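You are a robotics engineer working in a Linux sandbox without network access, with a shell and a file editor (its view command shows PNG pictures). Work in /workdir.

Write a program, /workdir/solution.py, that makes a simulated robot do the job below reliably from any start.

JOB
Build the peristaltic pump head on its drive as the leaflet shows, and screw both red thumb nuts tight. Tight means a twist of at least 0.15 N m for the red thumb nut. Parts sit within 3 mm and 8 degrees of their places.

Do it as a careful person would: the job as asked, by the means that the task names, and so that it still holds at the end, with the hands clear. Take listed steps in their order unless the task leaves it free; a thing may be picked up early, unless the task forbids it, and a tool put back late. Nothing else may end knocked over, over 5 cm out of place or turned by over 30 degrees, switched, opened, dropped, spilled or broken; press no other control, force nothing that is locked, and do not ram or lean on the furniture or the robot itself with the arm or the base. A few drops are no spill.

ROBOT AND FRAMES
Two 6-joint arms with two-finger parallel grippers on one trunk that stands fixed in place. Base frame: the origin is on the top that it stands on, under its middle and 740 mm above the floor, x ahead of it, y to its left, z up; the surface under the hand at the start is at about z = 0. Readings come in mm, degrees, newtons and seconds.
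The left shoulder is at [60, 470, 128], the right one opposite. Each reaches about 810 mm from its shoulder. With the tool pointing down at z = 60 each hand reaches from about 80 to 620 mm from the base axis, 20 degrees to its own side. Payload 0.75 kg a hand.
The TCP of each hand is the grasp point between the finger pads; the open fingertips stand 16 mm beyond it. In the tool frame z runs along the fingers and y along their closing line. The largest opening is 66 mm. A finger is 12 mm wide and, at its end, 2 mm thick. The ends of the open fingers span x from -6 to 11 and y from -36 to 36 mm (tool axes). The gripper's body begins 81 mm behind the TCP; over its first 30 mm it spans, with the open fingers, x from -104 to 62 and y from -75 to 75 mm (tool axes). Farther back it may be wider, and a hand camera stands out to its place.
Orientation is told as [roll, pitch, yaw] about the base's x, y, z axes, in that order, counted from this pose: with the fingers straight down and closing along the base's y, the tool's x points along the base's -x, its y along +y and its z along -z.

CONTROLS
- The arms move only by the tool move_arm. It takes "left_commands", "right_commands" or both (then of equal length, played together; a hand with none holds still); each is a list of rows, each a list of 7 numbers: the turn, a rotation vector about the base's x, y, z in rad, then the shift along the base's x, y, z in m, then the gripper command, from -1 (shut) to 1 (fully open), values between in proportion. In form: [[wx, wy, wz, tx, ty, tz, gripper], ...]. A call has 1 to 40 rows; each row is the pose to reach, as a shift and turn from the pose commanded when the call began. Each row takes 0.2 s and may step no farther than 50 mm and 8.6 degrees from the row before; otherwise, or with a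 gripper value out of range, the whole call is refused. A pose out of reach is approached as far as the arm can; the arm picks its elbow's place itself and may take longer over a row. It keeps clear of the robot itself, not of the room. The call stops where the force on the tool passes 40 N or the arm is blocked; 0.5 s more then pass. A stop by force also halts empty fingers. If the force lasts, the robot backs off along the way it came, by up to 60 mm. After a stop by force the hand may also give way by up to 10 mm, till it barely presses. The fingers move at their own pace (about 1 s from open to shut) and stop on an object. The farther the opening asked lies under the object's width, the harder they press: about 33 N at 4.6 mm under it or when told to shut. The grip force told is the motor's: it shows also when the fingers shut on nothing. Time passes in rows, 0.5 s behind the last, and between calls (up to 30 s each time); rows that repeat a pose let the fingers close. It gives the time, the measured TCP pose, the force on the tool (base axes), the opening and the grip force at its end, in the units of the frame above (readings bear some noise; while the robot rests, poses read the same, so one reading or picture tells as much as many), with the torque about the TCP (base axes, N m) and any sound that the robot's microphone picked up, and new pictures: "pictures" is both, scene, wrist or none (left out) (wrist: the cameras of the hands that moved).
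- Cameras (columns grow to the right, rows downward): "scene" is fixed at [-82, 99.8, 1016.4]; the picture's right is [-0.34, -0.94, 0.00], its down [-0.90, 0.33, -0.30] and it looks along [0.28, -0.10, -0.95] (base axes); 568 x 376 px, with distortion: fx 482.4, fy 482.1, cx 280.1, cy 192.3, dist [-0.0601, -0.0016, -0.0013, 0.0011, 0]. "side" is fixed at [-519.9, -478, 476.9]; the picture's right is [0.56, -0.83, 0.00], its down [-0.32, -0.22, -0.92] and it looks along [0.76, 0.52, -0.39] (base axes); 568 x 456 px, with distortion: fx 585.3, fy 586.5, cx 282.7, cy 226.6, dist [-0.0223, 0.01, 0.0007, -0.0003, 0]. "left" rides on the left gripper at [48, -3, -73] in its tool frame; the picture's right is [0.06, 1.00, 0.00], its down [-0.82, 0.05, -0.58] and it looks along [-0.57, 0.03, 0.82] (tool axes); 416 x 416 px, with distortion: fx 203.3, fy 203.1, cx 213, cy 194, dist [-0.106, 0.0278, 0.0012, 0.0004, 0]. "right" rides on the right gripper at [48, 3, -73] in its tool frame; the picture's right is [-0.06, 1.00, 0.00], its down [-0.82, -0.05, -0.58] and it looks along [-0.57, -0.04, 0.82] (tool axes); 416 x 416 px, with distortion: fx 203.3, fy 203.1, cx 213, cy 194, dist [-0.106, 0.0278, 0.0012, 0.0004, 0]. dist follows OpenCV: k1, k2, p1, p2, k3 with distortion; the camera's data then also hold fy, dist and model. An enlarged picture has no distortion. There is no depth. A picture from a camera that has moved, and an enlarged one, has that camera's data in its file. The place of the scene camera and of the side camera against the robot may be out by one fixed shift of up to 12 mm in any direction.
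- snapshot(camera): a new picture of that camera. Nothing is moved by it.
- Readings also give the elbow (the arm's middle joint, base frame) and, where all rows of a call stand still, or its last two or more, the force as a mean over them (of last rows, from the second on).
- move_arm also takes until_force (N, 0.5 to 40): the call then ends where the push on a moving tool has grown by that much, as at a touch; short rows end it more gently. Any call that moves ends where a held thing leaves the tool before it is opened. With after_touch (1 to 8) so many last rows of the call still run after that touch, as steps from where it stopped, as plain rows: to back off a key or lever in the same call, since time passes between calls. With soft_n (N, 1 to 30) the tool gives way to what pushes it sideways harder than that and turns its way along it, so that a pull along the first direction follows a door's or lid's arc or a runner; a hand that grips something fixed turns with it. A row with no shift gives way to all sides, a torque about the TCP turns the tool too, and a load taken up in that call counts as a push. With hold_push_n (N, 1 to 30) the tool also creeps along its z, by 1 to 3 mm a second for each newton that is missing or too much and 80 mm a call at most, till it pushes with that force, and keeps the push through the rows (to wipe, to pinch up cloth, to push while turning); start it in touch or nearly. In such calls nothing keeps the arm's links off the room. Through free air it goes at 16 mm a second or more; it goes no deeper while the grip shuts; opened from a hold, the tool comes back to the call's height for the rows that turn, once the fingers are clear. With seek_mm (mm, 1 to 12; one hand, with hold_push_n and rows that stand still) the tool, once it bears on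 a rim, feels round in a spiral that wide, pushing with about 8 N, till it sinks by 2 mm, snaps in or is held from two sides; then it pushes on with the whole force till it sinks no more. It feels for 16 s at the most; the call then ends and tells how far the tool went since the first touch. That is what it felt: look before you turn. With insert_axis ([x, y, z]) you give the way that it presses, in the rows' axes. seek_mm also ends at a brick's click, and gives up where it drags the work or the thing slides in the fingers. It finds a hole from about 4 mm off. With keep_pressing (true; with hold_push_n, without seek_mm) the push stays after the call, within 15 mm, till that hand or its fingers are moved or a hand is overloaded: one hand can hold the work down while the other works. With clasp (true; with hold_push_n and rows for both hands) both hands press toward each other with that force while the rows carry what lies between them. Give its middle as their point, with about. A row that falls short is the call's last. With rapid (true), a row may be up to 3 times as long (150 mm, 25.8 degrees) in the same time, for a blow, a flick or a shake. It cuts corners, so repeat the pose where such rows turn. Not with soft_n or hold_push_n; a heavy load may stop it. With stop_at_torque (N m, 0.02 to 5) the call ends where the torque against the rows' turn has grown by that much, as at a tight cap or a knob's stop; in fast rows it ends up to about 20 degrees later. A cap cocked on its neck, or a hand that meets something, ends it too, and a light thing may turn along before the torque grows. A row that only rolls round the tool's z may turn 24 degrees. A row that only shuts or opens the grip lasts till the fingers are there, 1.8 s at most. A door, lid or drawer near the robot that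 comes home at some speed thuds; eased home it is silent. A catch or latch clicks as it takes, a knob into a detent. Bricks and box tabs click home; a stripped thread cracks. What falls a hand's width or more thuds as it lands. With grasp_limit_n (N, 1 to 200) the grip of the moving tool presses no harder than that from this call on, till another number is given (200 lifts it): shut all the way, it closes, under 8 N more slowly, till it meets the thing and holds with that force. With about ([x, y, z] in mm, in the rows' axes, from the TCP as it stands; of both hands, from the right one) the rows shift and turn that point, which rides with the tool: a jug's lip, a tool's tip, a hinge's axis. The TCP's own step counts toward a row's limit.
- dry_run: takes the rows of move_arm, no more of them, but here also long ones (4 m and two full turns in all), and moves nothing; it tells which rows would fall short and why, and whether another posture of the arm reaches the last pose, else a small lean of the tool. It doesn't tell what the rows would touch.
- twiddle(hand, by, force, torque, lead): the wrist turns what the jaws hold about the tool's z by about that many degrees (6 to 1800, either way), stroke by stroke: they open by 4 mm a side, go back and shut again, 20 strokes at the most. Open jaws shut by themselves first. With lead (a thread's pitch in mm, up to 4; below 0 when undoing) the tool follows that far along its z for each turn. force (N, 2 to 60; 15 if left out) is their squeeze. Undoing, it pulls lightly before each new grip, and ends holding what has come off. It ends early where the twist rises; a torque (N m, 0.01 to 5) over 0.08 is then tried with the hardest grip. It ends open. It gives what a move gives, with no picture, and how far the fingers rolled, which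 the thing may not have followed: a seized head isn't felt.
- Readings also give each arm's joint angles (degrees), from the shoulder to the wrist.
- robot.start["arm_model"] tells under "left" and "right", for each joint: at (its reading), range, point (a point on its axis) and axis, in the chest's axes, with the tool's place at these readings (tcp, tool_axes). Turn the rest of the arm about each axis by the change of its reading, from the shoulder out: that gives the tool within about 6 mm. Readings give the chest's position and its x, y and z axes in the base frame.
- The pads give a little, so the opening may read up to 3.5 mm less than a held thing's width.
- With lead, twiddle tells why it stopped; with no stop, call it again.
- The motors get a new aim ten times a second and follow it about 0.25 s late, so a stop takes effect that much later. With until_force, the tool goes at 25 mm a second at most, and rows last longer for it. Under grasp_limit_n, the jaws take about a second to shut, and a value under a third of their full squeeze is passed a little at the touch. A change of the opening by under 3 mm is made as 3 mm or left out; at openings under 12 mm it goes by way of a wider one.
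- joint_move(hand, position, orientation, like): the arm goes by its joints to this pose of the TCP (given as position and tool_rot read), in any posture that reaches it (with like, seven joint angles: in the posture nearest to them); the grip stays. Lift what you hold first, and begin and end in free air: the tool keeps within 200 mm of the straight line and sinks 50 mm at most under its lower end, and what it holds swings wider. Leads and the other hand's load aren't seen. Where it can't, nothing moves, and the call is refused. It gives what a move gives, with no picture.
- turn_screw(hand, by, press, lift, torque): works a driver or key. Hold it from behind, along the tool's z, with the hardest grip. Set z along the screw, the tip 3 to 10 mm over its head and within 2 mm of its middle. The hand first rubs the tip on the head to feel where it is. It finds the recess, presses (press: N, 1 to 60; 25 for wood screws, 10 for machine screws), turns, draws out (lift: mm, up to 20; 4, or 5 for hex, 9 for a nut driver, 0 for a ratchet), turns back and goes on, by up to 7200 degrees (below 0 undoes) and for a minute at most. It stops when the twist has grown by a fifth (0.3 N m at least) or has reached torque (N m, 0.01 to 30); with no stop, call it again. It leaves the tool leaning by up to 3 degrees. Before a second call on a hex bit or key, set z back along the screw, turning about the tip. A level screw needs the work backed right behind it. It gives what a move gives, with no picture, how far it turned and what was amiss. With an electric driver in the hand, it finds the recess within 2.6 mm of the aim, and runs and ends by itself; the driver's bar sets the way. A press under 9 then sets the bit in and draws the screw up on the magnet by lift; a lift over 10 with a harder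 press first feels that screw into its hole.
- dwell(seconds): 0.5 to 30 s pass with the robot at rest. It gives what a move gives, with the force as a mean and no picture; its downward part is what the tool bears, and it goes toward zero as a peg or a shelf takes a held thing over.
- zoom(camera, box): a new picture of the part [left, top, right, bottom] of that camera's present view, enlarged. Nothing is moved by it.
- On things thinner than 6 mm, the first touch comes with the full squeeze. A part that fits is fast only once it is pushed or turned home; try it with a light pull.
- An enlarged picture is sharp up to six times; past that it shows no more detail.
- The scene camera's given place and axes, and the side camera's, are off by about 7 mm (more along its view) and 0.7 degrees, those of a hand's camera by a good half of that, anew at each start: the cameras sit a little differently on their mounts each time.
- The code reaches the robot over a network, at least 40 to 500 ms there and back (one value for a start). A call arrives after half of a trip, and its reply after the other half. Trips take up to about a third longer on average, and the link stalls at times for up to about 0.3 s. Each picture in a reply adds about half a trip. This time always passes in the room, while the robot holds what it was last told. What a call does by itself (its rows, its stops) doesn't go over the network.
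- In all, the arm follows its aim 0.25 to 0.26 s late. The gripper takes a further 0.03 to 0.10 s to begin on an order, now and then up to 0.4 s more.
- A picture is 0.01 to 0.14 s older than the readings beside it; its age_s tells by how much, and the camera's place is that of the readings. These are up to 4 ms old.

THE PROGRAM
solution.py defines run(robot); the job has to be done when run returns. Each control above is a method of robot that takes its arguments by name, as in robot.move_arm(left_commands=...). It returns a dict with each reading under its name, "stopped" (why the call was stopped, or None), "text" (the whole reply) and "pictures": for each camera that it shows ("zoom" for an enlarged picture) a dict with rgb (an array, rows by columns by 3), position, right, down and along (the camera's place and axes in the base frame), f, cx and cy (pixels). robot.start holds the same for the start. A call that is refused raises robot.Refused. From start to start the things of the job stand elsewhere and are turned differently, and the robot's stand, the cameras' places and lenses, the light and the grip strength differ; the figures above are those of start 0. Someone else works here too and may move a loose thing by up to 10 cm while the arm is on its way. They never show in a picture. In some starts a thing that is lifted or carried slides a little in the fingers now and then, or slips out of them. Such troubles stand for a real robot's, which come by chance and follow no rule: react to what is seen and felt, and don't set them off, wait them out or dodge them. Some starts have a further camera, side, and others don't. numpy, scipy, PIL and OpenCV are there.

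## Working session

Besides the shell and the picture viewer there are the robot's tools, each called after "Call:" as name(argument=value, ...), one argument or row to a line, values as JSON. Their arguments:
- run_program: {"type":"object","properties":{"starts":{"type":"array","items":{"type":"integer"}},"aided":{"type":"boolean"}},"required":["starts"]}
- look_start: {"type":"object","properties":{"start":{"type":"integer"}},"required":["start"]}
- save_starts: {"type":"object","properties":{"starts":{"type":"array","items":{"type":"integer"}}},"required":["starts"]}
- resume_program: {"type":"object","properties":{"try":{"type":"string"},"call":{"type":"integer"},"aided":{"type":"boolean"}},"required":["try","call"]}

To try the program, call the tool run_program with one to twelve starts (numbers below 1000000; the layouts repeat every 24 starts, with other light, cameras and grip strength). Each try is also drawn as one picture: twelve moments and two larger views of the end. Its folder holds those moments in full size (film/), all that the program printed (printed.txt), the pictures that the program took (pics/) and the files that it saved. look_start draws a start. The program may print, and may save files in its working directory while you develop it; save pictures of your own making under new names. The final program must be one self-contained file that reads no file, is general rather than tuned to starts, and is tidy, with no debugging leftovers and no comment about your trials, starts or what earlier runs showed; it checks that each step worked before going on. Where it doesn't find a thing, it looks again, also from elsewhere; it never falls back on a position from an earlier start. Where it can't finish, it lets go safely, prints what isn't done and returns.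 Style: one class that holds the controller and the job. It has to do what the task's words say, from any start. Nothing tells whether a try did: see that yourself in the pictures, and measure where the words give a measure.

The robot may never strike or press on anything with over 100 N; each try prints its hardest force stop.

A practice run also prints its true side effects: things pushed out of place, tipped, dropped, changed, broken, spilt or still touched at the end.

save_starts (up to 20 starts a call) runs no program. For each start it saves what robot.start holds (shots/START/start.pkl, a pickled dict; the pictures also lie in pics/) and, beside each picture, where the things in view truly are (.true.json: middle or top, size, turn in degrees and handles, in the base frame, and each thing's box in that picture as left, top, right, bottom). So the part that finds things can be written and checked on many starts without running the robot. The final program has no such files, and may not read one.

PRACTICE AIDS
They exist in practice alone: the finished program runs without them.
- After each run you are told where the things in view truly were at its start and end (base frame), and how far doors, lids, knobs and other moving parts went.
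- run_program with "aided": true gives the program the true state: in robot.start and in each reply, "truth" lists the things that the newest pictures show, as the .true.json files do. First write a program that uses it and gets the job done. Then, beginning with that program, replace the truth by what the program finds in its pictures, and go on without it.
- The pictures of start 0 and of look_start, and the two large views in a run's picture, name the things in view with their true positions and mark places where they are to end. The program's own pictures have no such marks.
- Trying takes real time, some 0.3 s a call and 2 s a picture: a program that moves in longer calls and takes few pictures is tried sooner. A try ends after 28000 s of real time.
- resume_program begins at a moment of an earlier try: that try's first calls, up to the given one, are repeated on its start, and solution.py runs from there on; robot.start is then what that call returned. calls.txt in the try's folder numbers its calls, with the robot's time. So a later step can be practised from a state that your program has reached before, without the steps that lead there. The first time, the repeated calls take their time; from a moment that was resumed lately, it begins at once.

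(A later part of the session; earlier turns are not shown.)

```bash
cd /workdir && sed -n 310,602p src/m_control.py
```

```text
    def move_drive(self, pose):
        shift = pose @ inverse(self.drive.pose)
        for thing in [self.drive, *self.mounted]:
            thing.pose = shift @ thing.pose

    def check_base(self, arm, base):
        """See where the drive, with all that is on it, is from here; and the rotor, if that is the base."""
        view = self.zoom(arm, carry(self.drive.pose, [0, 14, DECK]), 90)
        fit = fit_shape(self.drive.shape, self.drive.pose, view, (5, 2.5, 1, 0.6), (3, 3, 1.5, 0.5, 0.5, 2),
                        self.screens(self.drive))
        if fit.share < LIKELY:
            arm = self.face(self.drive.pose[:3, 3], 270)
            seen = self.sight_drive(arm, self.look(arm))
            if seen:
                self.move_drive(true_pose(arm) @ seen.in_tool)
            raise RuntimeError("the drive had to be looked for anew")
        self.move_drive(fit.pose)
        if base is not self.drive:
            fit = fit_shape(base.shape, base.pose, self.zoom(arm, middle_of(base), 42), (2, 1, 0.6),
                            (1, 1, 0.5, 0.5, 0.5, 2), self.screens(base))
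            if fit.share > LIKELY and fit.count > 60:
                base.pose = fit.pose

    # -------- handling parts

    def stages(self, part, seats):
        """Places on the table to set a part down at, from where a hand can bring it to one of the seats."""
        things, places = self.others(part), []
        for spot in free_spots(self.table, part.shape.radius, self.arms, things):
            for yaw in range(0, SYMMETRY[part.kind], 30):
                place = frame(about_z(yaw), spot - about_z(yaw) @ part.shape.middle * [1, 1, 0])
                onward = best_transfer(self.arms, new_thing(part.kind, place), seats, things, part.kind == "nut")
                if onward:
                    places.append((onward.cost, place))
        cheapest = min([cost for cost, _ in places], default=0.0)
        return [place for cost, place in places if cost < cheapest + 4]

    def fetch(self, kind, seats):
        """Take one step toward having a part of this kind in a hand."""
        part = self.find(kind)
        way = None
        if not part.doubt or tilt_of(part.pose) < 5:
            way = best_transfer(self.arms, part, seats, self.others(part), kind == "nut")
            if not way or way.cost > 14:
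                way = best_transfer(self.arms, part, self.stages(part, seats), self.others(part)) or way
        if way:
            self.take(way.arm, part, way.grip)
        elif part.doubt:
            arm = self.face(middle_of(part), 90)
            if self.examine(arm, part):
                self.review(arm, middle_of(part), part)
        else:
            part.strikes += 3

    def take(self, arm, part, grip):
        """Pick a part up, unless a close look shows that it has to be done otherwise."""
        expected, kind = part.pose @ grip.tool, part.kind
        self.travel(arm, backed_off(expected, STANDOFF), grip.opening)
        found = self.examine(arm, part)
        self.review(arm, middle_of(part), part)
        tool = part.pose @ grip.tool
        change = gap(expected, tool)
        if not found or part.kind != kind or np.linalg.norm(change[:3]) > 18 or np.linalg.norm(change[3:]) > 0.25 \
                or hold_cost(arm, part, part.pose, tool, grip.opening, self.others(part), backed_off) == np.inf:
            return
        if not self.may_go(arm, [backed_off(tool, length) for length in (24, 12, 0, -2)]):
            part.barred.append(tool)
            return
        self.settle(arm, backed_off(tool, 24), 1.0)
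        if self.press_on(arm, tool, 14) < 2.5:
            self.settle(arm, tool, 1.5)
            in_tool = inverse(true_pose(arm)) @ part.pose
            self.set_jaws(arm, 0.0)
            if abs(arm.opening + 1.5 - grip.width) < 3:
                in_tool[1, 3] -= carry(in_tool @ grip.tool, [0, 0, 10])[1]
                part.in_tool, part.width, part.opening, part.barred = in_tool, grip.width, grip.opening, []
                arm.load, self.things = part, self.others(part)
                self.slide(arm, raised(tool, STANDOFF if lowest(part.shape, part.pose) > DECK else 30))
                self.check_load(arm)
                return
            self.set_jaws(arm, grip.opening)
        part.barred.append(tool)
        part.doubt, part.strikes = 3.0, part.strikes + 1
        self.slide(arm, backed_off(tool, STANDOFF))

    def let_go(self, arm, lift=STANDOFF):
        part, arm.load = arm.load, None
        part.pose, part.doubt = true_pose(arm) @ part.in_tool, 2.0
        self.things.append(part)
        self.set_jaws(arm, part.opening)
        self.slide(arm, raised(true_pose(arm), lift), hold=2)

    def set_down(self, arm, places):
        """Put the held part on the table."""
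        part = arm.load
        pose = best_put(arm, part, part.in_tool, part.opening, places, self.things)[1]
        if pose is None:
            raise RuntimeError("no place to set the %s down" % part.kind)
        self.travel(arm, raised(pose, STANDOFF) @ inverse(part.in_tool))
        self.check_load(arm)
        goal = pose @ inverse(part.in_tool)
        self.settle(arm, raised(goal, 12), 2.0)
        self.press_on(arm, raised(goal, -12), 10)
        self.let_go(arm)

    def line_up(self, arm, base, seat, height):
        """Hold the part at a height above its seat on the base, by sight; give the tool's pose for the seat."""
        part, goal = arm.load, None
        for _ in range(3):
            self.check_load(arm)
            self.check_base(arm, base)
            spin, step = yaw_of(inverse(base.pose @ seat) @ true_pose(arm) @ part.in_tool), SYMMETRY[part.kind]
            last = goal
            goal = base.pose @ seat @ frame(about_z(spin if step < 90 else spin - wrap(spin, step))) @ inverse(part.in_tool)
            self.settle(arm, raised(goal, height), 0.6, holes_of(part))
            if last is not None and np.abs(carry(goal, holes_of(part)) - carry(last, holes_of(part))).max() < 1.0:
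                break
        return goal

    def insert(self, arm, goal):
        """Lower the held part over its pins, lining it up before each entry; tell whether it went home."""
        entries = ENTRIES[arm.load.kind]
        for entry, following in zip(entries, [*entries[1:], -4.0]):
            self.settle(arm, raised(goal, entry + 3), 0.7, holes_of(arm.load))
            for height in (entry - 6, following + 3):
                if self.press_on(arm, raised(goal, height), 18) > 3.0:
                    return False
        return True

    def seated(self, arm, part, seat, entry):
        """See where a part has come to rest after it was let go; tell whether that is its seat, or a nut's thread."""
        view = self.zoom(arm, carry(seat, part.shape.middle), part.shape.radius + 14)
        step, spin = SYMMETRY[part.kind], yaw_of(inverse(seat) @ part.pose)
        seat, screens = seat @ frame(about_z(spin - wrap(spin, step))), self.screens(part)
        fit = max((fit_shape(part.shape, raised(seat, height), view, (3, 2, 1, 0.6), (2, 2, 3, 2, 2, 3), screens)
                   for height in np.arange(0, entry + 6, 5)), key=merit)
        if fit.share < LIKELY:
            if part.loose:
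                self.things, self.last_seen[part.kind] = self.others(part), seat[:3, 3]
            return False
        part.pose, part.doubt = fit.pose, 0.0
        miss = gap(seat, fit.pose)
        spare = entry if part.kind == "nut" else 0.0
        return np.linalg.norm(miss[:2]) < 2.0 and miss[2] < 2.0 + spare and np.linalg.norm(miss[3:5]) < 0.06

    def start_nut(self, arm, goal, entry):
        """Set the held nut on its thread and give it a first turn; tell whether it went on."""
        self.settle(arm, raised(goal, entry + 3), 0.6, holes_of(arm.load))
        if self.press_on(arm, raised(goal, entry - 6), 12) > 3.5:
            return False
        self.roll(arm, sweep(arm, arm.opening, self.others(self.drive, *self.mounted))[0], 1.0, stop_at_torque=0.2)
        return True

    def mount(self, arm, base, seats):
        """Put the held part on one of the seats, or else on the table; give that seat once the part is on it."""
        part, places = arm.load, [base.pose @ seat for seat in seats]
        cost, pose, place = best_put(arm, part, part.in_tool, part.opening, places, self.things)
        if cost > 14 or (part.kind == "nut" and tilt_of(part.in_tool) < 174):
            return self.set_down(arm, self.stages(part, places))
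        seat = next(seat for seat, one in zip(seats, places) if one is place)
        entry = (STUD_TOP if seat[1, 3] else SHAFT_TOP) - seat[2, 3] if part.kind == "nut" else ENTRIES[part.kind][0]
        self.travel(arm, raised(pose, entry + 14) @ inverse(part.in_tool))
        for _ in range(4):
            goal = self.line_up(arm, base, seat, entry + 4)
            if self.start_nut(arm, goal, entry) if part.kind == "nut" else self.insert(arm, goal):
                break
            self.slide(arm, raised(goal, entry + 8), 6.0)
        else:
            return self.set_down(arm, self.stages(part, places))
        self.let_go(arm, 12.0 if part.kind == "nut" else STANDOFF)
        if not self.seated(arm, part, base.pose @ seat, entry):
            return None
        part.loose = False
        self.mounted.append(part)
        if "drive with " + part.kind in SHAPES:
            self.things, self.drive.kind = self.others(*self.mounted), "drive with " + part.kind
            self.drive.shape = SHAPES[self.drive.kind]
        return seat

    def fit_part(self, kind):
        """Fit one part of a kind, starting over after each setback; give its seat."""
        base = self.mounted[0] if kind in ("roller", "plate") else self.drive
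        seats = [seat for seat in (frame(None, offset) for offset in SEATS[kind])
                 if not any(part.kind == kind and np.linalg.norm((part.pose - base.pose @ seat)[:2, 3]) < 5
                            for part in self.mounted)]
        for _ in range(30):
            arm = next((arm for arm in self.arms if arm.load), None)
            try:
                seat = self.mount(arm, base, seats) if arm else self.fetch(kind, [base.pose @ seat for seat in seats])
                if seat is not None:
                    return seat
            except RuntimeError as setback:
                print(setback)
        raise LookupError("the %s doesn't go on" % kind)

    # -------- tightening the nuts

    def grip_nut(self, arm, nut, roll):
        """Turn the open hand back to a reading of its wrist, and take the nut anew where it is seen."""
        self.roll(arm, roll)
        fit = fit_shape(nut.shape, nut.pose, self.zoom(arm, middle_of(nut), 26), (4, 2, 1, 0.6), (2, 2, 1, 0.5, 0.5, 3))
        if fit.share < LIKELY:
            raise RuntimeError("the nut isn't made out on its thread")
        nut.pose = frame(None, fit.pose[:3, 3])
        tool = tool_pose(nut.pose[:3, 3] + (FINGERTIP + 4.5) * UP, heading_of(true_pose(arm)))
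        self.settle(arm, tool @ frame(None, (-1.2, 0, 0)), 0.9)
        self.set_jaws(arm, 0.0)

    def stroke(self, arm, nut, last, level, twists):
        """Turn the gripped nut on, by small steps near the level of its seat; give the twists with which it resists."""
        resisted, step = [], 12.0
        while np.degrees(arm.joints[5]) > last + 4 and len(resisted) < 10 and sum(np.greater(resisted, AMPLE)) < 2:
            if abs(arm.opening + 1.5 - nut.width) > 3:
                raise RuntimeError("the fingers have lost the nut")
            start = np.degrees(arm.joints[5])
            if step > 40:
                self.roll(arm, max(start - step, last), 1.0, stop_at_torque=0.2)
            else:
                self.roll(arm, max(start - step, last))
            nut.pose[2, 3] = max(nut.pose[2, 3] - PITCH * (start - np.degrees(arm.joints[5])) / 360, level)
            excess = arm.twist - np.median(twists)
            if excess > 0.1:
                resisted.append(excess)
                step = 6.0
            else:
                twists.append(arm.twist)
                step = max(30.0, 360 * (nut.pose[2, 3] - level - 0.5) / PITCH) if step >= 30 else 30.0
        return resisted

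    def run_down(self, arm, nut, level):
        """Screw a nut down stroke by stroke; tell whether it has borne the twist that makes it tight."""
        low, high = sweep(arm, nut.opening, self.others(self.drive, *self.mounted))
        twists, resisted = [0.04], []
        for _ in range(4 + int(15 * 360 / max(high - low, 40))):
            self.grip_nut(arm, nut, high)
            resisted += self.stroke(arm, nut, low, level, twists)
            self.set_jaws(arm, nut.opening)
            if sum(np.greater(resisted, AMPLE)) >= 2 or len(resisted) >= 30:
                break
        return sum(np.greater(resisted, AMPLE)) >= 2 or sum(np.greater(resisted, TIGHT + 0.02)) >= 6

    def tighten(self, arm, nut, seat):
        """Screw a nut that sits on its thread tight, and see that it is down on its seat."""
        tight = False
        for _ in range(6):
            try:
                self.slide(arm, raised(true_pose(arm), max(0.0, nut.pose[2, 3] + 40 - true_pose(arm)[2, 3])))
                self.travel(arm, next(within_reach(arm, nut.pose[:3, 3] + 42 * UP, heading_of(true_pose(arm)))), nut.opening)
                self.check_base(arm, self.drive)
                if tight and self.seated(arm, nut, self.drive.pose @ seat, 0.0):
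                    return
                tight = self.run_down(arm, nut, carry(self.drive.pose, seat[:3, 3])[2])
            except RuntimeError as setback:
                print(setback)
                if arm.opening > nut.width / 2:
                    self.set_jaws(arm, nut.opening)
        raise LookupError("a nut isn't tight on its seat")

    # -------- the job

    def build(self):
        if self.table is None:
            self.survey()
        while self.done < len(ORDER):
            kind = ORDER[self.done]
            seat = self.fit_part(kind)
            if kind == "nut":
                self.tighten(self.at_work, self.mounted[-1], seat)
            self.done += 1

    def withdraw(self, arm):
        """Put down what the hand still holds, and take it away from the work."""
        if arm.load:
            spots = free_spots(self.table, arm.load.shape.radius, self.arms, self.things)
            self.set_down(arm, [frame(None, spot) for spot in spots])
        self.park(arm)

    def work(self):
        setbacks = (LookupError, RuntimeError, self.robot.Refused)
        try:
            self.build()
        except setbacks as trouble:
            print("Gave up: %s. Not done: %s." % (trouble, ", ".join(ORDER[self.done:])))
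        for _ in range(3):
            try:
                if self.at_work:
                    self.withdraw(self.at_work)
            except setbacks as trouble:
                print(trouble)


def run(robot):
    PumpBuilder(robot).work()
```

```bash
cd /workdir && cat devtail.py t_res.py tr.sh lay.py q1.py lib.py; ls; ls runs | tail -20
```

```text
import pickle, time, traceback, functools
class Logged:
    def __init__(s, robot):
        s._r = robot; s.start = robot.start; s.Refused = robot.Refused; s.log = [dict(call='start', r=robot.start)]; s.n = 0; s.lines = []; s.depth = 0
    def __getattr__(s, name):
        f = getattr(s._r, name)
        def g(**k):
            s.n += 1
            try: r = f(**k)
            except s.Refused as e:
                s.log.append(dict(call=name, n=s.n, k=k, refused=str(e))); s.say('REFUSED', name, str(e)[:200]); raise
            s.log.append(dict(call=name, n=s.n, k=k, r=r))
            if name not in ('move_arm', 'zoom', 'snapshot', 'dry_run'): s.say(name, k, r['text'][:0], r.get('stopped'))
            return r
        return g
    def say(s, *a): s.lines.append('%3d ' % s.n + ' ' * s.depth + ' '.join(str(x) for x in a))
    def note(s, tag, **k): s.log.append(dict(call='note', n=s.n, tag=tag, **k))
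    def save(s):
        pickle.dump(s.log, open('log.pkl', 'wb')); open('trace.txt', 'w').write('\n'.join(s.lines) + '\n')
R = None
np.set_printoptions(precision=1, suppress=True, linewidth=200)
DEG = np.array([1, 1, 1] + [57.3] * 3)
def brief(x):
    if isinstance(x, SimpleNamespace):
        if hasattr(x, 'shoulder'): return x.name[0].upper()
        if hasattr(x, 'count'): return 'fit %.2f/%d' % (x.share, x.count)
        if hasattr(x, 'kind'): return '%s%s' % (x.kind, x.pose[:3, 3])
        if hasattr(x, 'style'): return 'grip%s/%d' % (x.style, x.yaw)
        return '.'
    if isinstance(x, np.ndarray): return str(x[:3, 3]) if x.shape == (4, 4) else str(x) if x.size < 7 else '.'
    if isinstance(x, float): return '%.1f' % x
    if isinstance(x, (list, tuple)): return '[%s]' % ' '.join(brief(y) for y in x) if len(x) < 4 else '[%d]' % len(x)
    if isinstance(x, dict): return '.'
    return str(x)
def traced(name, f):
    @functools.wraps(f)
    def g(self, *a, **k):
        R.say('>' + name, *[brief(x) for x in a]); R.depth += 1
        try: r = f(self, *a, **k)
        finally: R.depth -= 1
        if r is not None: R.say('<' + name, brief(r))
        return r
    return g
def instrument():
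    global fit_shape, best_fit, calibrate
    quiet = {'refresh', 'heard', 'others', 'screens', 'slide', 'seen_by', 'look', 'zoom', 'loose', 'move', 'steer', 'set_jaws', 'move_drive', 'roll'}
    for n, f in list(vars(PumpBuilder).items()):
        if callable(f) and n[0] != '_' and n not in quiet: setattr(PumpBuilder, n, traced(n, f))
    fp = PumpBuilder.fit_part
    def fit_part(self, kind): checkpoint(self); return fp(self, kind)
    PumpBuilder.fit_part = fit_part
    so = PumpBuilder.tighten
    def tighten(self, arm, nut, seat): checkpoint(self, seat); return so(self, arm, nut, seat)
    PumpBuilder.tighten = tighten
    mv = PumpBuilder.steer
    def steer(self, arm, st, opening=None, hold=1, **o):
        p0 = true_pose(arm); r = mv(self, arm, st, opening, hold, **o); p = true_pose(arm)
        R.say('mv', len(st), 'went', gap(p0, p)[:3], 'off', gap(true_pose(arm, st[-1]), p) * DEG, 'F', arm.force, 'w', arm.opening, 'j%.0f M%.2f' % (np.degrees(arm.joints[5]), arm.twist), *o.values(), (r or '')[13:70])
        return r
    PumpBuilder.steer = steer
    state = dict(inside=0); fs, bf, cb = fit_shape, best_fit, calibrate
    def rec(kind, guess, view, r, t0):
        R.say('fit', kind, '%.2f/%d' % (r.share, r.count), 'at', r.pose[:3, 3], 'yaw %.1f tilt %.1f' % (yaw_of(r.pose), tilt_of(r.pose)), 'd', gap(guess, r.pose) * DEG, 'err', np.array2string(r.error, precision=2), '%.1fs' % (time.process_time() - t0))
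        m = r.match
        if m: R.note('fit', kind=kind, rgb=view.rgb.astype(np.uint8), px=project(view, carry(r.pose, m.points)), good=(np.abs(misses(m, r.pose)) < m.slack) & (m.weight > .25), share=r.share, pose=r.pose, guess=guess,
                     view={k: v for k, v in vars(view).items() if k in ('pose', 'focal', 'centre', 'dist', 'opening', 'tool')})
    def fit_shape(shape, guess, view, *a):
        t0 = time.process_time(); r = fs(shape, guess, view, *a)
        if not state['inside']: rec(([k for k, v in SHAPES.items() if v is shape] + ['fingers'])[0], guess, view, r, t0)
        return r
    def best_fit(kind, guesses, view, *a):
        t0 = time.process_time(); state['inside'] += 1
        try: r = bf(kind, guesses, view, *a)
        finally: state['inside'] -= 1
        rec(kind + '*', guesses[0], view, r, t0); return r
    def calibrate(arms, sightings):
        d = cb(arms, sightings)
        R.say('cal', d[:2, 3], '%.1f' % yaw_of(d), *[gap(d, true_pose(s.arm, s.joints) @ s.in_tool) * DEG for s in sightings[-3:]]); return d
    globals().update(fit_shape=fit_shape, best_fit=best_fit, calibrate=calibrate)
def checkpoint(B, extra=None):
    R.say('CHECKPOINT', R.n + BASE_CALL); pickle.dump(({k: v for k, v in vars(B).items() if k != 'robot'}, extra), open('ckpt_%d.pkl' % (R.n + BASE_CALL), 'wb'))
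def restore(B, path):
    global BASE_CALL
    d, extra = pickle.load(open(path, 'rb')); vars(B).update(d); BASE_CALL = int(path.split('_')[-1][:-4])
    for t in B.things + B.mounted + [a.load for a in B.arms if a.load]: t.shape = SHAPES[t.kind]; vars(t).setdefault('strikes', 0)
    return extra
BASE_CALL = 0
def run(robot):
    global R
    R = Logged(robot); instrument(); B = PumpBuilder.__new__(PumpBuilder) if 'RESUME' in globals() else PumpBuilder(R); B.robot = R
    import builtins; globals()['print'] = lambda *a: (R.say('PRINT', *a), builtins.print(*[str(x)[:70] for x in a]))
    try: dev(B)
    except Exception: R.say(traceback.format_exc()); print(traceback.format_exc()[-200:])
    finally:
        R.say('cpu %.0f' % time.process_time()); R.save()
        pickle.dump({k: v for k, v in vars(B).items() if k != 'robot'}, open('state.pkl', 'wb'))
def dev(B):
    B.work(); print('done', B.done)
RESUME = True
def dev(B):
    restore(B, '/workdir/runs/014_start1/ckpt_311.pkl'); B.heard(R.start)
    for a in B.arms: a.lead = np.zeros(6)
    B.things = B.others(*B.mounted); B.drive.kind = 'drive with cassette'; B.drive.shape = SHAPES[B.drive.kind]
    B.build(); B.withdraw(); print('ALL DONE')
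#!/bin/bash
# tr.sh RUN FROM TO : trace lines of calls FROM..TO, compact
awk -v a=$2 -v b=$3 '$1>=a && $1<=b' runs/$1/trace.txt | sed 's/ err \[.*//; s/  */ /g; s/\[ /[/g; s/ \]/]/g' | grep -v "^ *[0-9]* *<\(press_on\|may_go\|examine\|find\)\|>find\|>take_stock\|>check_load\|>check_base\|>may_go" | cut -c1-${4:-150}
import json,glob,numpy as np,cv2,pickle
from mont import mont
def layout(s):
    T={}
    for f in glob.glob(f'/workdir/shots/{s}/pics/*.true.json'):
        d=json.load(open(f)); d=d if isinstance(d,list) else d.get('things',d)
        for t in d: T[(t['name'],tuple(t['centre']))]=t
    return list(T.values())
if __name__=='__main__':
    print(layout(0)[0])
    ims=[]
    for s in range(24):
        im=np.full((400,400,3),255,np.uint8); k=0.36
        f=lambda p:(int(200-p[1]*k),int(250-p[0]*k)) if s!=2 else (int(200-p[1]*k),int(180-p[0]*k))
        cv2.circle(im,f((0,0)),int(55*k),(0,0,0),1)
        cam=pickle.load(open(f'shots/{s}/start.pkl','rb'))['pictures']['scene']['position']
        cv2.line(im,f((0,0)),f(cam[:2]*300/cam[2]),(0,0,0),2)
        for sg in (1,-1): cv2.circle(im,f((60,470*sg)),int(570*k),(200,200,200),1); cv2.circle(im,f((60,470*sg)),int(100*k),(0,0,0),1)
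        n={}
        for t in layout(s):
            n[t['name']]=n.get(t['name'],0)+1
            c=np.array(t['centre'][:2]); a=np.radians(t['yaw']); R=np.array([[np.cos(a),-np.sin(a)],[np.sin(a),np.cos(a)]]); z=np.array(t['size'][:2])/2
            col={'rotor':(255,0,0),'rotor plate':(255,160,0),'roller':(0,160,0),'red thumb nut':(0,0,255),'tube cassette':(0,0,0)}.get(t['name'],(128,128,128))
            if t['name'] in('rotor','rotor plate','roller','red thumb nut'): cv2.circle(im,f(c),int(z[0]*k)+1,col,-1)
            else:
                cv2.polylines(im,[np.array([f(c+R@(z*q)) for q in ((1,1),(1,-1),(-1,-1),(-1,1))])],True,col,1,cv2.LINE_AA)
                cv2.line(im,f(c),f(c+R@[0,z[1]]),col,1)
        cv2.putText(im,f"{s} r{n.get('roller',0)} n{n.get('red thumb nut',0)} all{sum(n.values())}",(3,14),0,.5,(0,0,0)); cv2.rectangle(im,(0,0),(399,399),(0,0,0))
        ims.append(im[:320])
    mont('/tmp/m.png',ims,5)
    for s in range(24):
        print(s,[(t['centre'],t['yaw'],t['size']) for t in layout(s) if 'leaflet' in t['name']])
from lib import *
from lay import layout
st=pickle.load(open('shots/0/start.pkl','rb')); arms=[new_arm(n,st) for n in ('right','left')]
for s in range(24):
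    L=layout(s); d=[t for t in L if 'drive' in t['name']][0]
    R=about_z(d['yaw']); pose=frame(R,np.array([*d['centre'][:2],0])-R@[0,14,0])
    things=[new_thing('mast',np.eye(4),6)]+[new_thing('leaflet',frame(about_z(t['yaw']),(*t['centre'][:2],0)),10) for t in L if 'leafl' in t['name']]
    out=[]
    for seat in SEATS['nut']:
        for arm in arms:
            tool=tool_pose(carry(pose,seat)+20*UP,90*-arm.side)
            tools=[tool_pose(tool[:3,3],y) for y in range(0,360,15)]
            tool=min(tools,key=lambda t:strain(arm,t)+12/max(room(arm,t,32,things),.01))
            if strain(arm,tool)==np.inf: out.append('--'); continue
            arm.joints=joints_along(arm,glide(arm,true_pose(arm),tool))[-1]
            out.append('%.0f..%.0f(%.1f)'%(*sweep(arm,32,things),strain(arm,tool)))
    print(s,*out)
import glob,pickle,time,sys
for _f in sorted(glob.glob('/workdir/src/*.py')): exec(compile(open(_f).read(),_f,'exec'))
from mont import mont
np.set_printoptions(precision=2,suppress=True,linewidth=200)
def draw(view,fit,k=2,base=None):
    im=cv2.resize(view.rgb[...,::-1].astype(np.uint8),None,fx=k,fy=k,interpolation=cv2.INTER_CUBIC) if base is None else base
    for m in [fit.match] if fit.match else []:
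        if m.view is not view: continue
        u=project(view,carry(fit.pose,m.points)); ms=misses(m,fit.pose)
        for p,e,w in zip(u,ms,m.weight):
            c=(0,255,0) if abs(e)<m.slack and w>0.25 else (0,0,255)
            cv2.circle(im,(int(round((p[0]+.5)*k*4-2)),int(round((p[1]+.5)*k*4-2))),4,c,-1,cv2.LINE_AA,2)
    return im
__pycache__
build.sh
devextra.py
devlib.py
devtail.py
dr.py
dr2.py
dr3.py
dr4.py
exp.py
fing.pkl
fitpics.py
fr.py
fr2.py
g1.py
g2.py
g3.py
g4.py
g5.py
g6.py
g7.py
geo.py
h1.py
h10.py
h2.py
h3.py
h4.py
h5.py
h6.py
h7.py
h8.py
h9.py
k1.py
k10.py
k2.py
k3.py
k4.py
k5.py
k6.py
k7.py
k8.py
k9.py
kin.py
lay.py
lib.py
m1.py
mont.py
n1.py
obs6.pkl
p1.py
pics
plot.py
q1.py
q2.py
q3.py
q4.py
q5.py
runs
shots
solution.py
src
start0
sv.py
t1.py
t2.py
t3.py
t_dry.py
t_fric.py
t_nut.py
t_res.py
tr.sh
013_start1
013_start6
014_start1
014_start6
015_start1
016_start1
017_start1
018_start1
019_start1
020_start1
021_start1
022_start1
023_start1
024_start1
025_start120
025_start122
025_start123
025_start124
025_start130
025_start143
```

```bash
cd /workdir && ./tr.sh 025_start122 275 303 190; echo; grep -n "start_nut" -A4 runs/025_start120/trace.txt | sed 's/  */ /g' | cut -c1-200 | head -50
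```

```text
275 fit cassette 0.84/134 at [168.4 -67.4 66.4] yaw 94.1 tilt 0.5 d [-0.8 -0.3 0.6 0.1 0.1 -0.1]
275 fit cassette 0.83/134 at [168.4 -67.3 66.6] yaw 94.1 tilt 0.4 d [-0.9 -0.1 -4.2 0.3 0.1 -0.1]
275 fit cassette 0.29/49 at [169.7 -66.6 76.7] yaw 94.3 tilt 0.6 d [0.5 0.6 0.9 -0. 0.2 0.2]
275 fit cassette 0.28/47 at [170.1 -66.2 79.7] yaw 94.6 tilt 0.6 d [0.9 0.9 -1.1 -0.2 -0.6 0.5]
275 fit cassette 0.25/41 at [169.7 -66.8 84.7] yaw 94.8 tilt 0.6 d [0.4 0.4 -1.1 -0.3 -0.1 0.6]
275 fit cassette 0.20/32 at [168.5 -67.7 91.2] yaw 94.3 tilt 0.3 d [-0.8 -0.5 0.4 0.2 0. 0.2]
275 fit cassette 0.22/36 at [169.4 -67.7 96.1] yaw 93.7 tilt 0.3 d [0.2 -0.5 0.2 0.1 -0.1 -0.4]
275 fit cassette 0.19/30 at [169.8 -66.5 100.9] yaw 94.5 tilt 0.5 d [0.6 0.7 0.1 -0.2 -0.3 0.4]
275 fit cassette 0.30/48 at [169.6 -66.9 106.7] yaw 95.5 tilt 0.8 d [0.4 0.3 0.9 -0.1 0.4 1.3]
275 <seated True
275 <mount [0. 0. 66.]
275 <fit_part [0. 0. 66.]
275 CHECKPOINT 275
275 >fit_part nut
275 >fetch nut [[169.4 -67. 102.7] [105.5 -71.7 92.2]]
275 >take R nut[219.1 -341.4 -4.9] grip(20.4, 6, 0)/0
275 >travel R [219. -341.3 59.6] 32.4
276 mv 15 went [106.9 -268.5 -71.7] off [0.9 0.2 0.3 -0.1 -0.2 -0.3] F [1.4 -0.1 3.8] w 32.2 j35 M-0.03 
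276 >examine R nut[219.1 -341.4 -4.9]
277 fit nut* 0.91/91 at [217. -340.7 -0.5] yaw 0.0 tilt 0.6 d [-2.1 0.7 4.4 0. 0.6 0.]
277 >review R [217.1 -340.7 6.5] nut[217. -340.7 -0.5]
279 >settle R [218. -340.7 43.] 1.0
280 mv 3 went [-0.6 -0. -16.9] off [1.3 -0.4 -0. -0.1 -0.3 -0.1] F [0.2 1. 3.5] w 32.2 j33 M0.03 
281 mv 1 went [-2.2 -0.5 -0.6] off [-0.9 -0.9 -0.6 -0. 0.3 0.4] F [0.7 1.1 2.1] w 32.2 j33 M-0.01 
282 mv 1 went [0.3 0.5 -0.1] off [-0.6 -0.4 -0.7 0. 0.1 0.1] F [-2.2 -1.4 -1.2] w 32.2 j33 M0.01 
282 >press_on R [217.7 -340.7 19.] 14
283 mv 6 went [0.6 1.4 -23.2] off [0.3 0.9 0.1 -0. -0.1 0.1] F [0.5 1.5 4.1] w 32.2 j33 M0.01 14 
283 >settle R [217.7 -340.7 19.] 1.5
284 mv 1 went [-0.1 -0.1 -0.4] off [-0.1 -0.1 -0.4 0. 0. 0.] F [-0.3 1.3 7.7] w 18.7 j33 M0.02 
285 mv 4 went [-0.9 -1.9 30.2] off [-0.7 -1.1 -0.1 0.1 -0. -0.1] F [-0.9 0.4 -5.1] w 18.7 j33 M0.00 
286 fit nut 0.97/62 at [0.3 -0.1 19.7] yaw 12.6 tilt 179.8 d [-0.5 -0.1 0.1 0. 0.1 -0.]
286 >mount R drive with cassette[168.9 -67.5 -0.2] [[0. 0. 102.9] [0. 64. 92.]]
286 >travel R [105.9 -71.5 136.]
287 mv 17 went [-111.8 269.8 85.8] off [-0.7 -0.5 -1.3 -0.2 -0. -0.2] F [0.6 1.1 3.] w 18.7 j74 M-0.01 
287 >line_up R drive with cassette[168.9 -67.5 -0.2] [0. 64. 92.] 14.2
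288 fit nut 1.00/64 at [0.4 -0.1 19.2] yaw 65.4 tilt 179.8 d [0.1 -0. -0.4 0.2 -0.4 0.]
289 fit drive with cassette 0.73/201 at [169.2 -67.3 0.3] yaw 94.1 tilt 0.3 d [0.3 0.2 0.5 0. -0.2 -0.]
289 >settle R [106. -71.3 125.9] 0.6 [[0.4 -0.1 19.2]]
290 mv 2 went [1.2 0.6 -8.8] off [0.3 -0.1 0. -0.2 -0. 0.1] F [-0.2 1.5 2.9] w 18.7 j74 M0.03 
291 fit nut 0.97/62 at [0.4 -0.1 19.3] yaw 83.8 tilt 179.7 d [-0. -0. 0.1 0.1 -0. 0.]
292 fit drive with cassette 0.68/181 at [169.1 -67.1 0.2] yaw 94.1 tilt 0.2 d [-0.1 0.2 -0.1 0.1 -0.1 0.]
292 >settle R [105.7 -71.2 125.7] 0.6 [[0.4 -0.1 19.3]]
293 mv 1 went [-1. 0.3 -1.2] off [-0.4 0. -1. -0.1 0.1 0.1] F [1.3 5.5 2.2] w 18.7 j74 M0.00 
293 <line_up [105.7 -71.2 111.5]
293 >start_nut R [105.7 -71.2 111.5] 10.2
293 >settle R [105.7 -71.2 124.7] 0.6 [[0.4 -0.1 19.3]]
293 >press_on R [105.7 -71.2 115.7] 12
294 mv 3 went [0.3 0.3 -3.5] off [-0.1 0.4 5.5 0.2 0.1 -0.2] F [0.6 1.3 3.7] w 18.7 j74 M-0.01 12 w 4 (right hand): the force on the tool changed by as muc
295 mv 2 went [0.4 -0.7 -5.2] off [0.3 -0.3 0.3 -0.1 0. 0.2] F [0. 3.9 6.5] w 18.7 j74 M-0.03 12 w 3 (right hand): the force on the tool changed by as muc
296 mv 2 went [1.4 1.7 -3.4] off [1.4 1.9 -2.4 0.8 0.1 -1.2] F [1.5 7. -1.1] w 17.4 j-155 M-0.27 0.2 
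296 <start_nut True
296 >let_go R 12.0
297 mv 1 went [-0.2 -2.2 -0.2] off [-0.2 -2.2 -0.2 -0.6 -0. 1.1] F [0.8 -1.8 -0.2] w 32.5 j-156 M0.01 
298 mv 2 went [-0.9 -2.7 10.6] off [-0.9 -2.7 -1.4 -0.3 0.3 0.2] F [0.6 0. -3.7] w 32.5 j-157 M-0.03 
298 >seated R nut[107.4 -69.2 93.3] [105.3 -71.3 92.2] 10.2
299 fit nut 0.25/25 at [106.1 -71.3 92.3] yaw -130.9 tilt 0.7 d [0.8 0. 0. -0.4 0.3 -0.]
299 fit nut 0.89/89 at [104. -73.8 97.5] yaw -130.9 tilt 1.3 d [-1.2 -2.4 0.2 1.1 -1. 0.]
299 fit nut 0.82/82 at [104.2 -73.5 98.1] yaw -130.9 tilt 1.1 d [-1.1 -2.2 -4.1 1. -0.8 0.]
299 fit nut 0.66/66 at [104.3 -73.4 99.4] yaw -130.9 tilt 0.9 d [-1. -2. -7.9 -0.2 0.8 -0.]
299 <seated False
299 >fetch nut [[169.1 -66.7 103.1] [105.3 -71.3 92.2]]
299 >take R nut[328. -156.6 -3.7] grip(20.4, 6, 0)/150
299 >travel R [327.4 -156.3 60.8] 32.4
300 mv 23 went [220.9 -81.6 -62.9] off [-0.2 -0.1 -0.7 0.4 -0.1 0.3] F [1.4 2.1 3.2] w 32.5 j-106 M-0.01 
300 >examine R nut[328. -156.6 -3.7]
301 fit nut* 0.89/89 at [324.6 -154.8 -0.] yaw 0.0 tilt 0.7 d [-3.4 1.8 3.7 -0.3 -0.7 -0.]
301 >review R [324.5 -154.8 7.] nut[324.6 -154.8 -0.]
303 >settle R [323.6 -154.3 43.5] 1.0

708:262 >start_nut L [140.3 1.5 111.5] 10.2
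709-262 >settle L [140.3 1.5 124.7] 0.6 [[ 0.3 0.1 18.9]]
710-262 >press_on L [140.3 1.5 115.7] 12
711-263 mv 3 went [-0.3 -0.1 -8.8] off [-0.2 -0.4 0.4 0.1 0.1 -0. ] F [-0.2 -1.3 3.7] w 18.8 j-63 M-0.02 12 
712-263 <press_on 0.4
--
714:264 <start_nut True
715-264 >let_go L 12.0
716-265 mv 1 went [-0.2 0.1 -0.7] off [-0.2 0.1 -0.7 0.2 -0. -0.9] F [-0.1 1.2 2.7] w 32.9 j-153 M0.00 
717-266 mv 2 went [ 0.2 0. 12.3] off [ 0.2 0. 0.3 -0.1 0. -0. ] F [-0.5 -0.5 -3.7] w 32.9 j-153 M0.00 
718-266 >seated L nut[139.5 1.3 96.3] [140.4 1.3 92.6] 10.2
--
896:372 >start_nut L [184.3 46.6 122.4] 12.8
897-372 >settle L [184.3 46.6 138.2] 0.6 [[ 0.6 0. 19.4]]
898-372 >press_on L [184.3 46.6 129.2] 12
899-373 mv 3 went [ 0.7 -0.2 -9.5] off [ 0.4 -0.5 -0.2 0.2 -0. 0.1] F [ 0.4 -0.5 3.3] w 18.4 j49 M-0.02 12 
900-373 <press_on -0.2
--
902:374 <start_nut True
903-374 >let_go L 12.0
904-375 mv 1 went [ 0.5 0.1 -0.1] off [ 0.5 0.1 -0.1 0.1 -0.1 -0.7] F [-0.8 2.5 0.7] w 32.5 j-151 M0.02 
905-376 mv 2 went [ 0.3 0.1 13.8] off [ 0.3 0.1 1.8 -0.4 -0.2 -0. ] F [ 0. -0.4 -2.9] w 32.5 j-151 M0.00 
906-376 >seated L nut[183.7 47.1 107.4] [183.9 46.8 103. ] 12.8
```

```bash
cd /workdir; ls runs/025_start122 runs/025_start122/film
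```

```text
runs/025_start122:
calls.txt
ckpt_115.pkl
ckpt_146.pkl
ckpt_181.pkl
ckpt_23.pkl
ckpt_237.pkl
ckpt_275.pkl
ckpt_53.pkl
ckpt_80.pkl
film
film.png
log.pkl
pics
printed.txt
solution.py
state.pkl
trace.txt

runs/025_start122/film:
00_0s.png
01_26s.png
02_92s.png
03_120s.png
04_151s.png
05_223s.png
06_280s.png
07_390s.png
08_481s.png
09_601s.png
10_834s.png
11_916s.png
```

```bash
cd /workdir && grep -l "left the tool\|slipped" runs/*/trace.txt runs/*/printed.txt runs/*/calls.txt 2>/dev/null; grep -h "left the tool\|slipped" runs/*/trace.txt | cut -c1-250 | head; for d in runs/01[0-4]* runs/025*; do echo $d $(grep -c ">check_load" $d/trace.txt 2>/dev/null) $(grep -c ">take " $d/trace.txt 2>/dev/null) $(tail -1 $d/calls.txt | cut -c1-60); done; cat runs/025_start143/printed.txt | head -20
```

```text
runs/017_start1/trace.txt
runs/020_start1/trace.txt
runs/023_start1/trace.txt
runs/014_start1/printed.txt
  8 turn t 494.7 tool [223.3  41.  131.9] j6 72.9 w 0.0 F [-0.7  1.6 -1.3] Mz -0.01 g 24.1 stopped in row 4 (left hand): the held thing left the tool; the commanded pose is now the measured one 
 60 mv 2 went [ 5.6 -4.7  2.4] off [ 5.7 -4.6  2.4 -1.5 -0.9  3.4] F [-1.4 -1.3 -1.4] w 0.0 14 0.1 w 15 (left hand): the held thing left the tool; the comma
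 96    mv 2 went [13.9  4.9  1.5] off [14.   5.   2.5 -0.6 -1.7 34.7] F [-2.   4.5 -2.4] w 0.0 j-116 M-0.03 0.1 w 14 (left hand): the held thing left the tool; the comma
runs/010_start1 73 126.4 s move_arm
runs/011_start1 0 0 103 159.5 s move_arm
runs/012_start1 0 0 302 94.7 s dry_run
runs/013_start1 0 0 23 48.5 s zoom
runs/013_start6 0 0 40 94.8 s snapshot
runs/014_start1 28 11 311 480.9 s zoom
runs/014_start6 43 9 332 566.6 s zoom
runs/025_start120 30 10 449 722.0 s move_arm
runs/025_start122 41 10 458 915.3 s move_arm
runs/025_start123 12 35 131 240.3 s move_arm
runs/025_start124 19 6 251 580.7 s move_arm
runs/025_start130 0 0 68 168.8 s move_arm
runs/025_start143 0 0 86 229.8 s move_arm
Gave up: no rotor is to be seen that a hand can take. Not done: rotor,
done 0
```

```bash
cd /workdir && export OMP_NUM_THREADS=1 && python3 - <<'E'
import re,glob
for f in sorted(glob.glob('runs/01[2-4]*/trace.txt')+glob.glob('runs/025*/trace.txt')):
    L=open(f).read().split('\n'); out=[]
    for i,l in enumerate(L):
        if '>check_load' in l:
            for m in L[i+1:i+3]:
                g=re.search(r'fit (\S+) (\S+) at .* d \[(.*?)\]',m)
                if g and g.group(1).strip('*') in('rotor','roller','plate','nut','cassette'):
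                    d=[float(x) for x in g.group(3).split()]
                    if max(map(abs,d[:3]))>1.5 or max(map(abs,d[3:5]))>2.5: out.append((m.split()[0],g.group(1),g.group(2),d))
    print(f,out)
E
```

```text
runs/012_start1/trace.txt []
runs/013_start1/trace.txt []
runs/013_start6/trace.txt []
runs/014_start1/trace.txt [('33', 'rotor', '0.94/318', [0.3, -0.1, -1.7, 0.3, -0.1, 0.2]), ('109', 'roller*', '0.54/43', [0.2, -0.2, 2.1, -0.1, 6.4, 0.4]), ('118', 'roller*', '0.53/44', [-5.3, -0.2, 5.5, -0.4, -3.5, -0.7]), ('127', 'roller*', '0.63/52', [3.7, -0.0, -1.9, 0.1, 7.3, -0.3]), ('146', 'roller', '0.69/50', [-0.9, 0.1, 1.0, 0.1, 2.9, -0.3]), ('146', 'roller*', '0.69/50', [-0.9, 0.1, 1.2, 0.1, 3.0, -1.0]), ('266', 'cassette*', '0.69/48', [-1.6, 0.0, -2.7, 0.1, -4.6, -1.3]), ('271', 'cassette', '0.50/35', [2.8, 0.0, -1.1, 0.1, 1.6, 0.5]), ('271', 'cassette*', '0.54/38', [3.0, 0.0, -1.7, 0.1, 1.2, 0.6]), ('275', 'cassette*', '0.88/53', [-1.4, -0.0, 4.7, -0.1, 3.5, 0.6]), ('305', 'nut', '0.90/54', [0.8, 0.0, 1.6, -0.0, 1.1, 0.0])]
runs/014_start6/trace.txt [('132', 'roller', '0.67/54', [0.2, 0.1, 1.5, 0.2, 3.3, -0.5]), ('132', 'roller*', '0.67/53', [-0.1, 0.1, 1.9, 0.1, 3.3, -1.4]), ('197', 'roller*', '0.66/50', [-3.0, 0.2, 2.5, 0.2, -4.7, 0.6]), ('265', 'cassette', '0.92/104', [3.2, 0.2, -2.4, -0.0, 0.1, -0.1])]
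runs/025_start120/trace.txt [('228', 'cassette*', '1.00/136', [-1.8, 0.2, 0.8, 0.3, 3.5, -0.1])]
runs/025_start122/trace.txt [('131', 'roller', '0.94/79', [-0.5, 0.1, 1.8, -0.1, 0.8, -0.2]), ('430', 'nut', '0.93/57', [3.3, -0.1, 1.4, -0.1, 4.4, 0.1])]
runs/025_start123/trace.txt []
runs/025_start124/trace.txt [('70', 'roller', '0.74/58', [-0.4, 0.0, -0.7, -0.1, 3.8, 0.4]), ('105', 'roller', '0.90/56', [-1.3, -0.1, 2.2, -0.1, -0.7, -0.3])]
runs/025_start130/trace.txt []
runs/025_start143/trace.txt []
```

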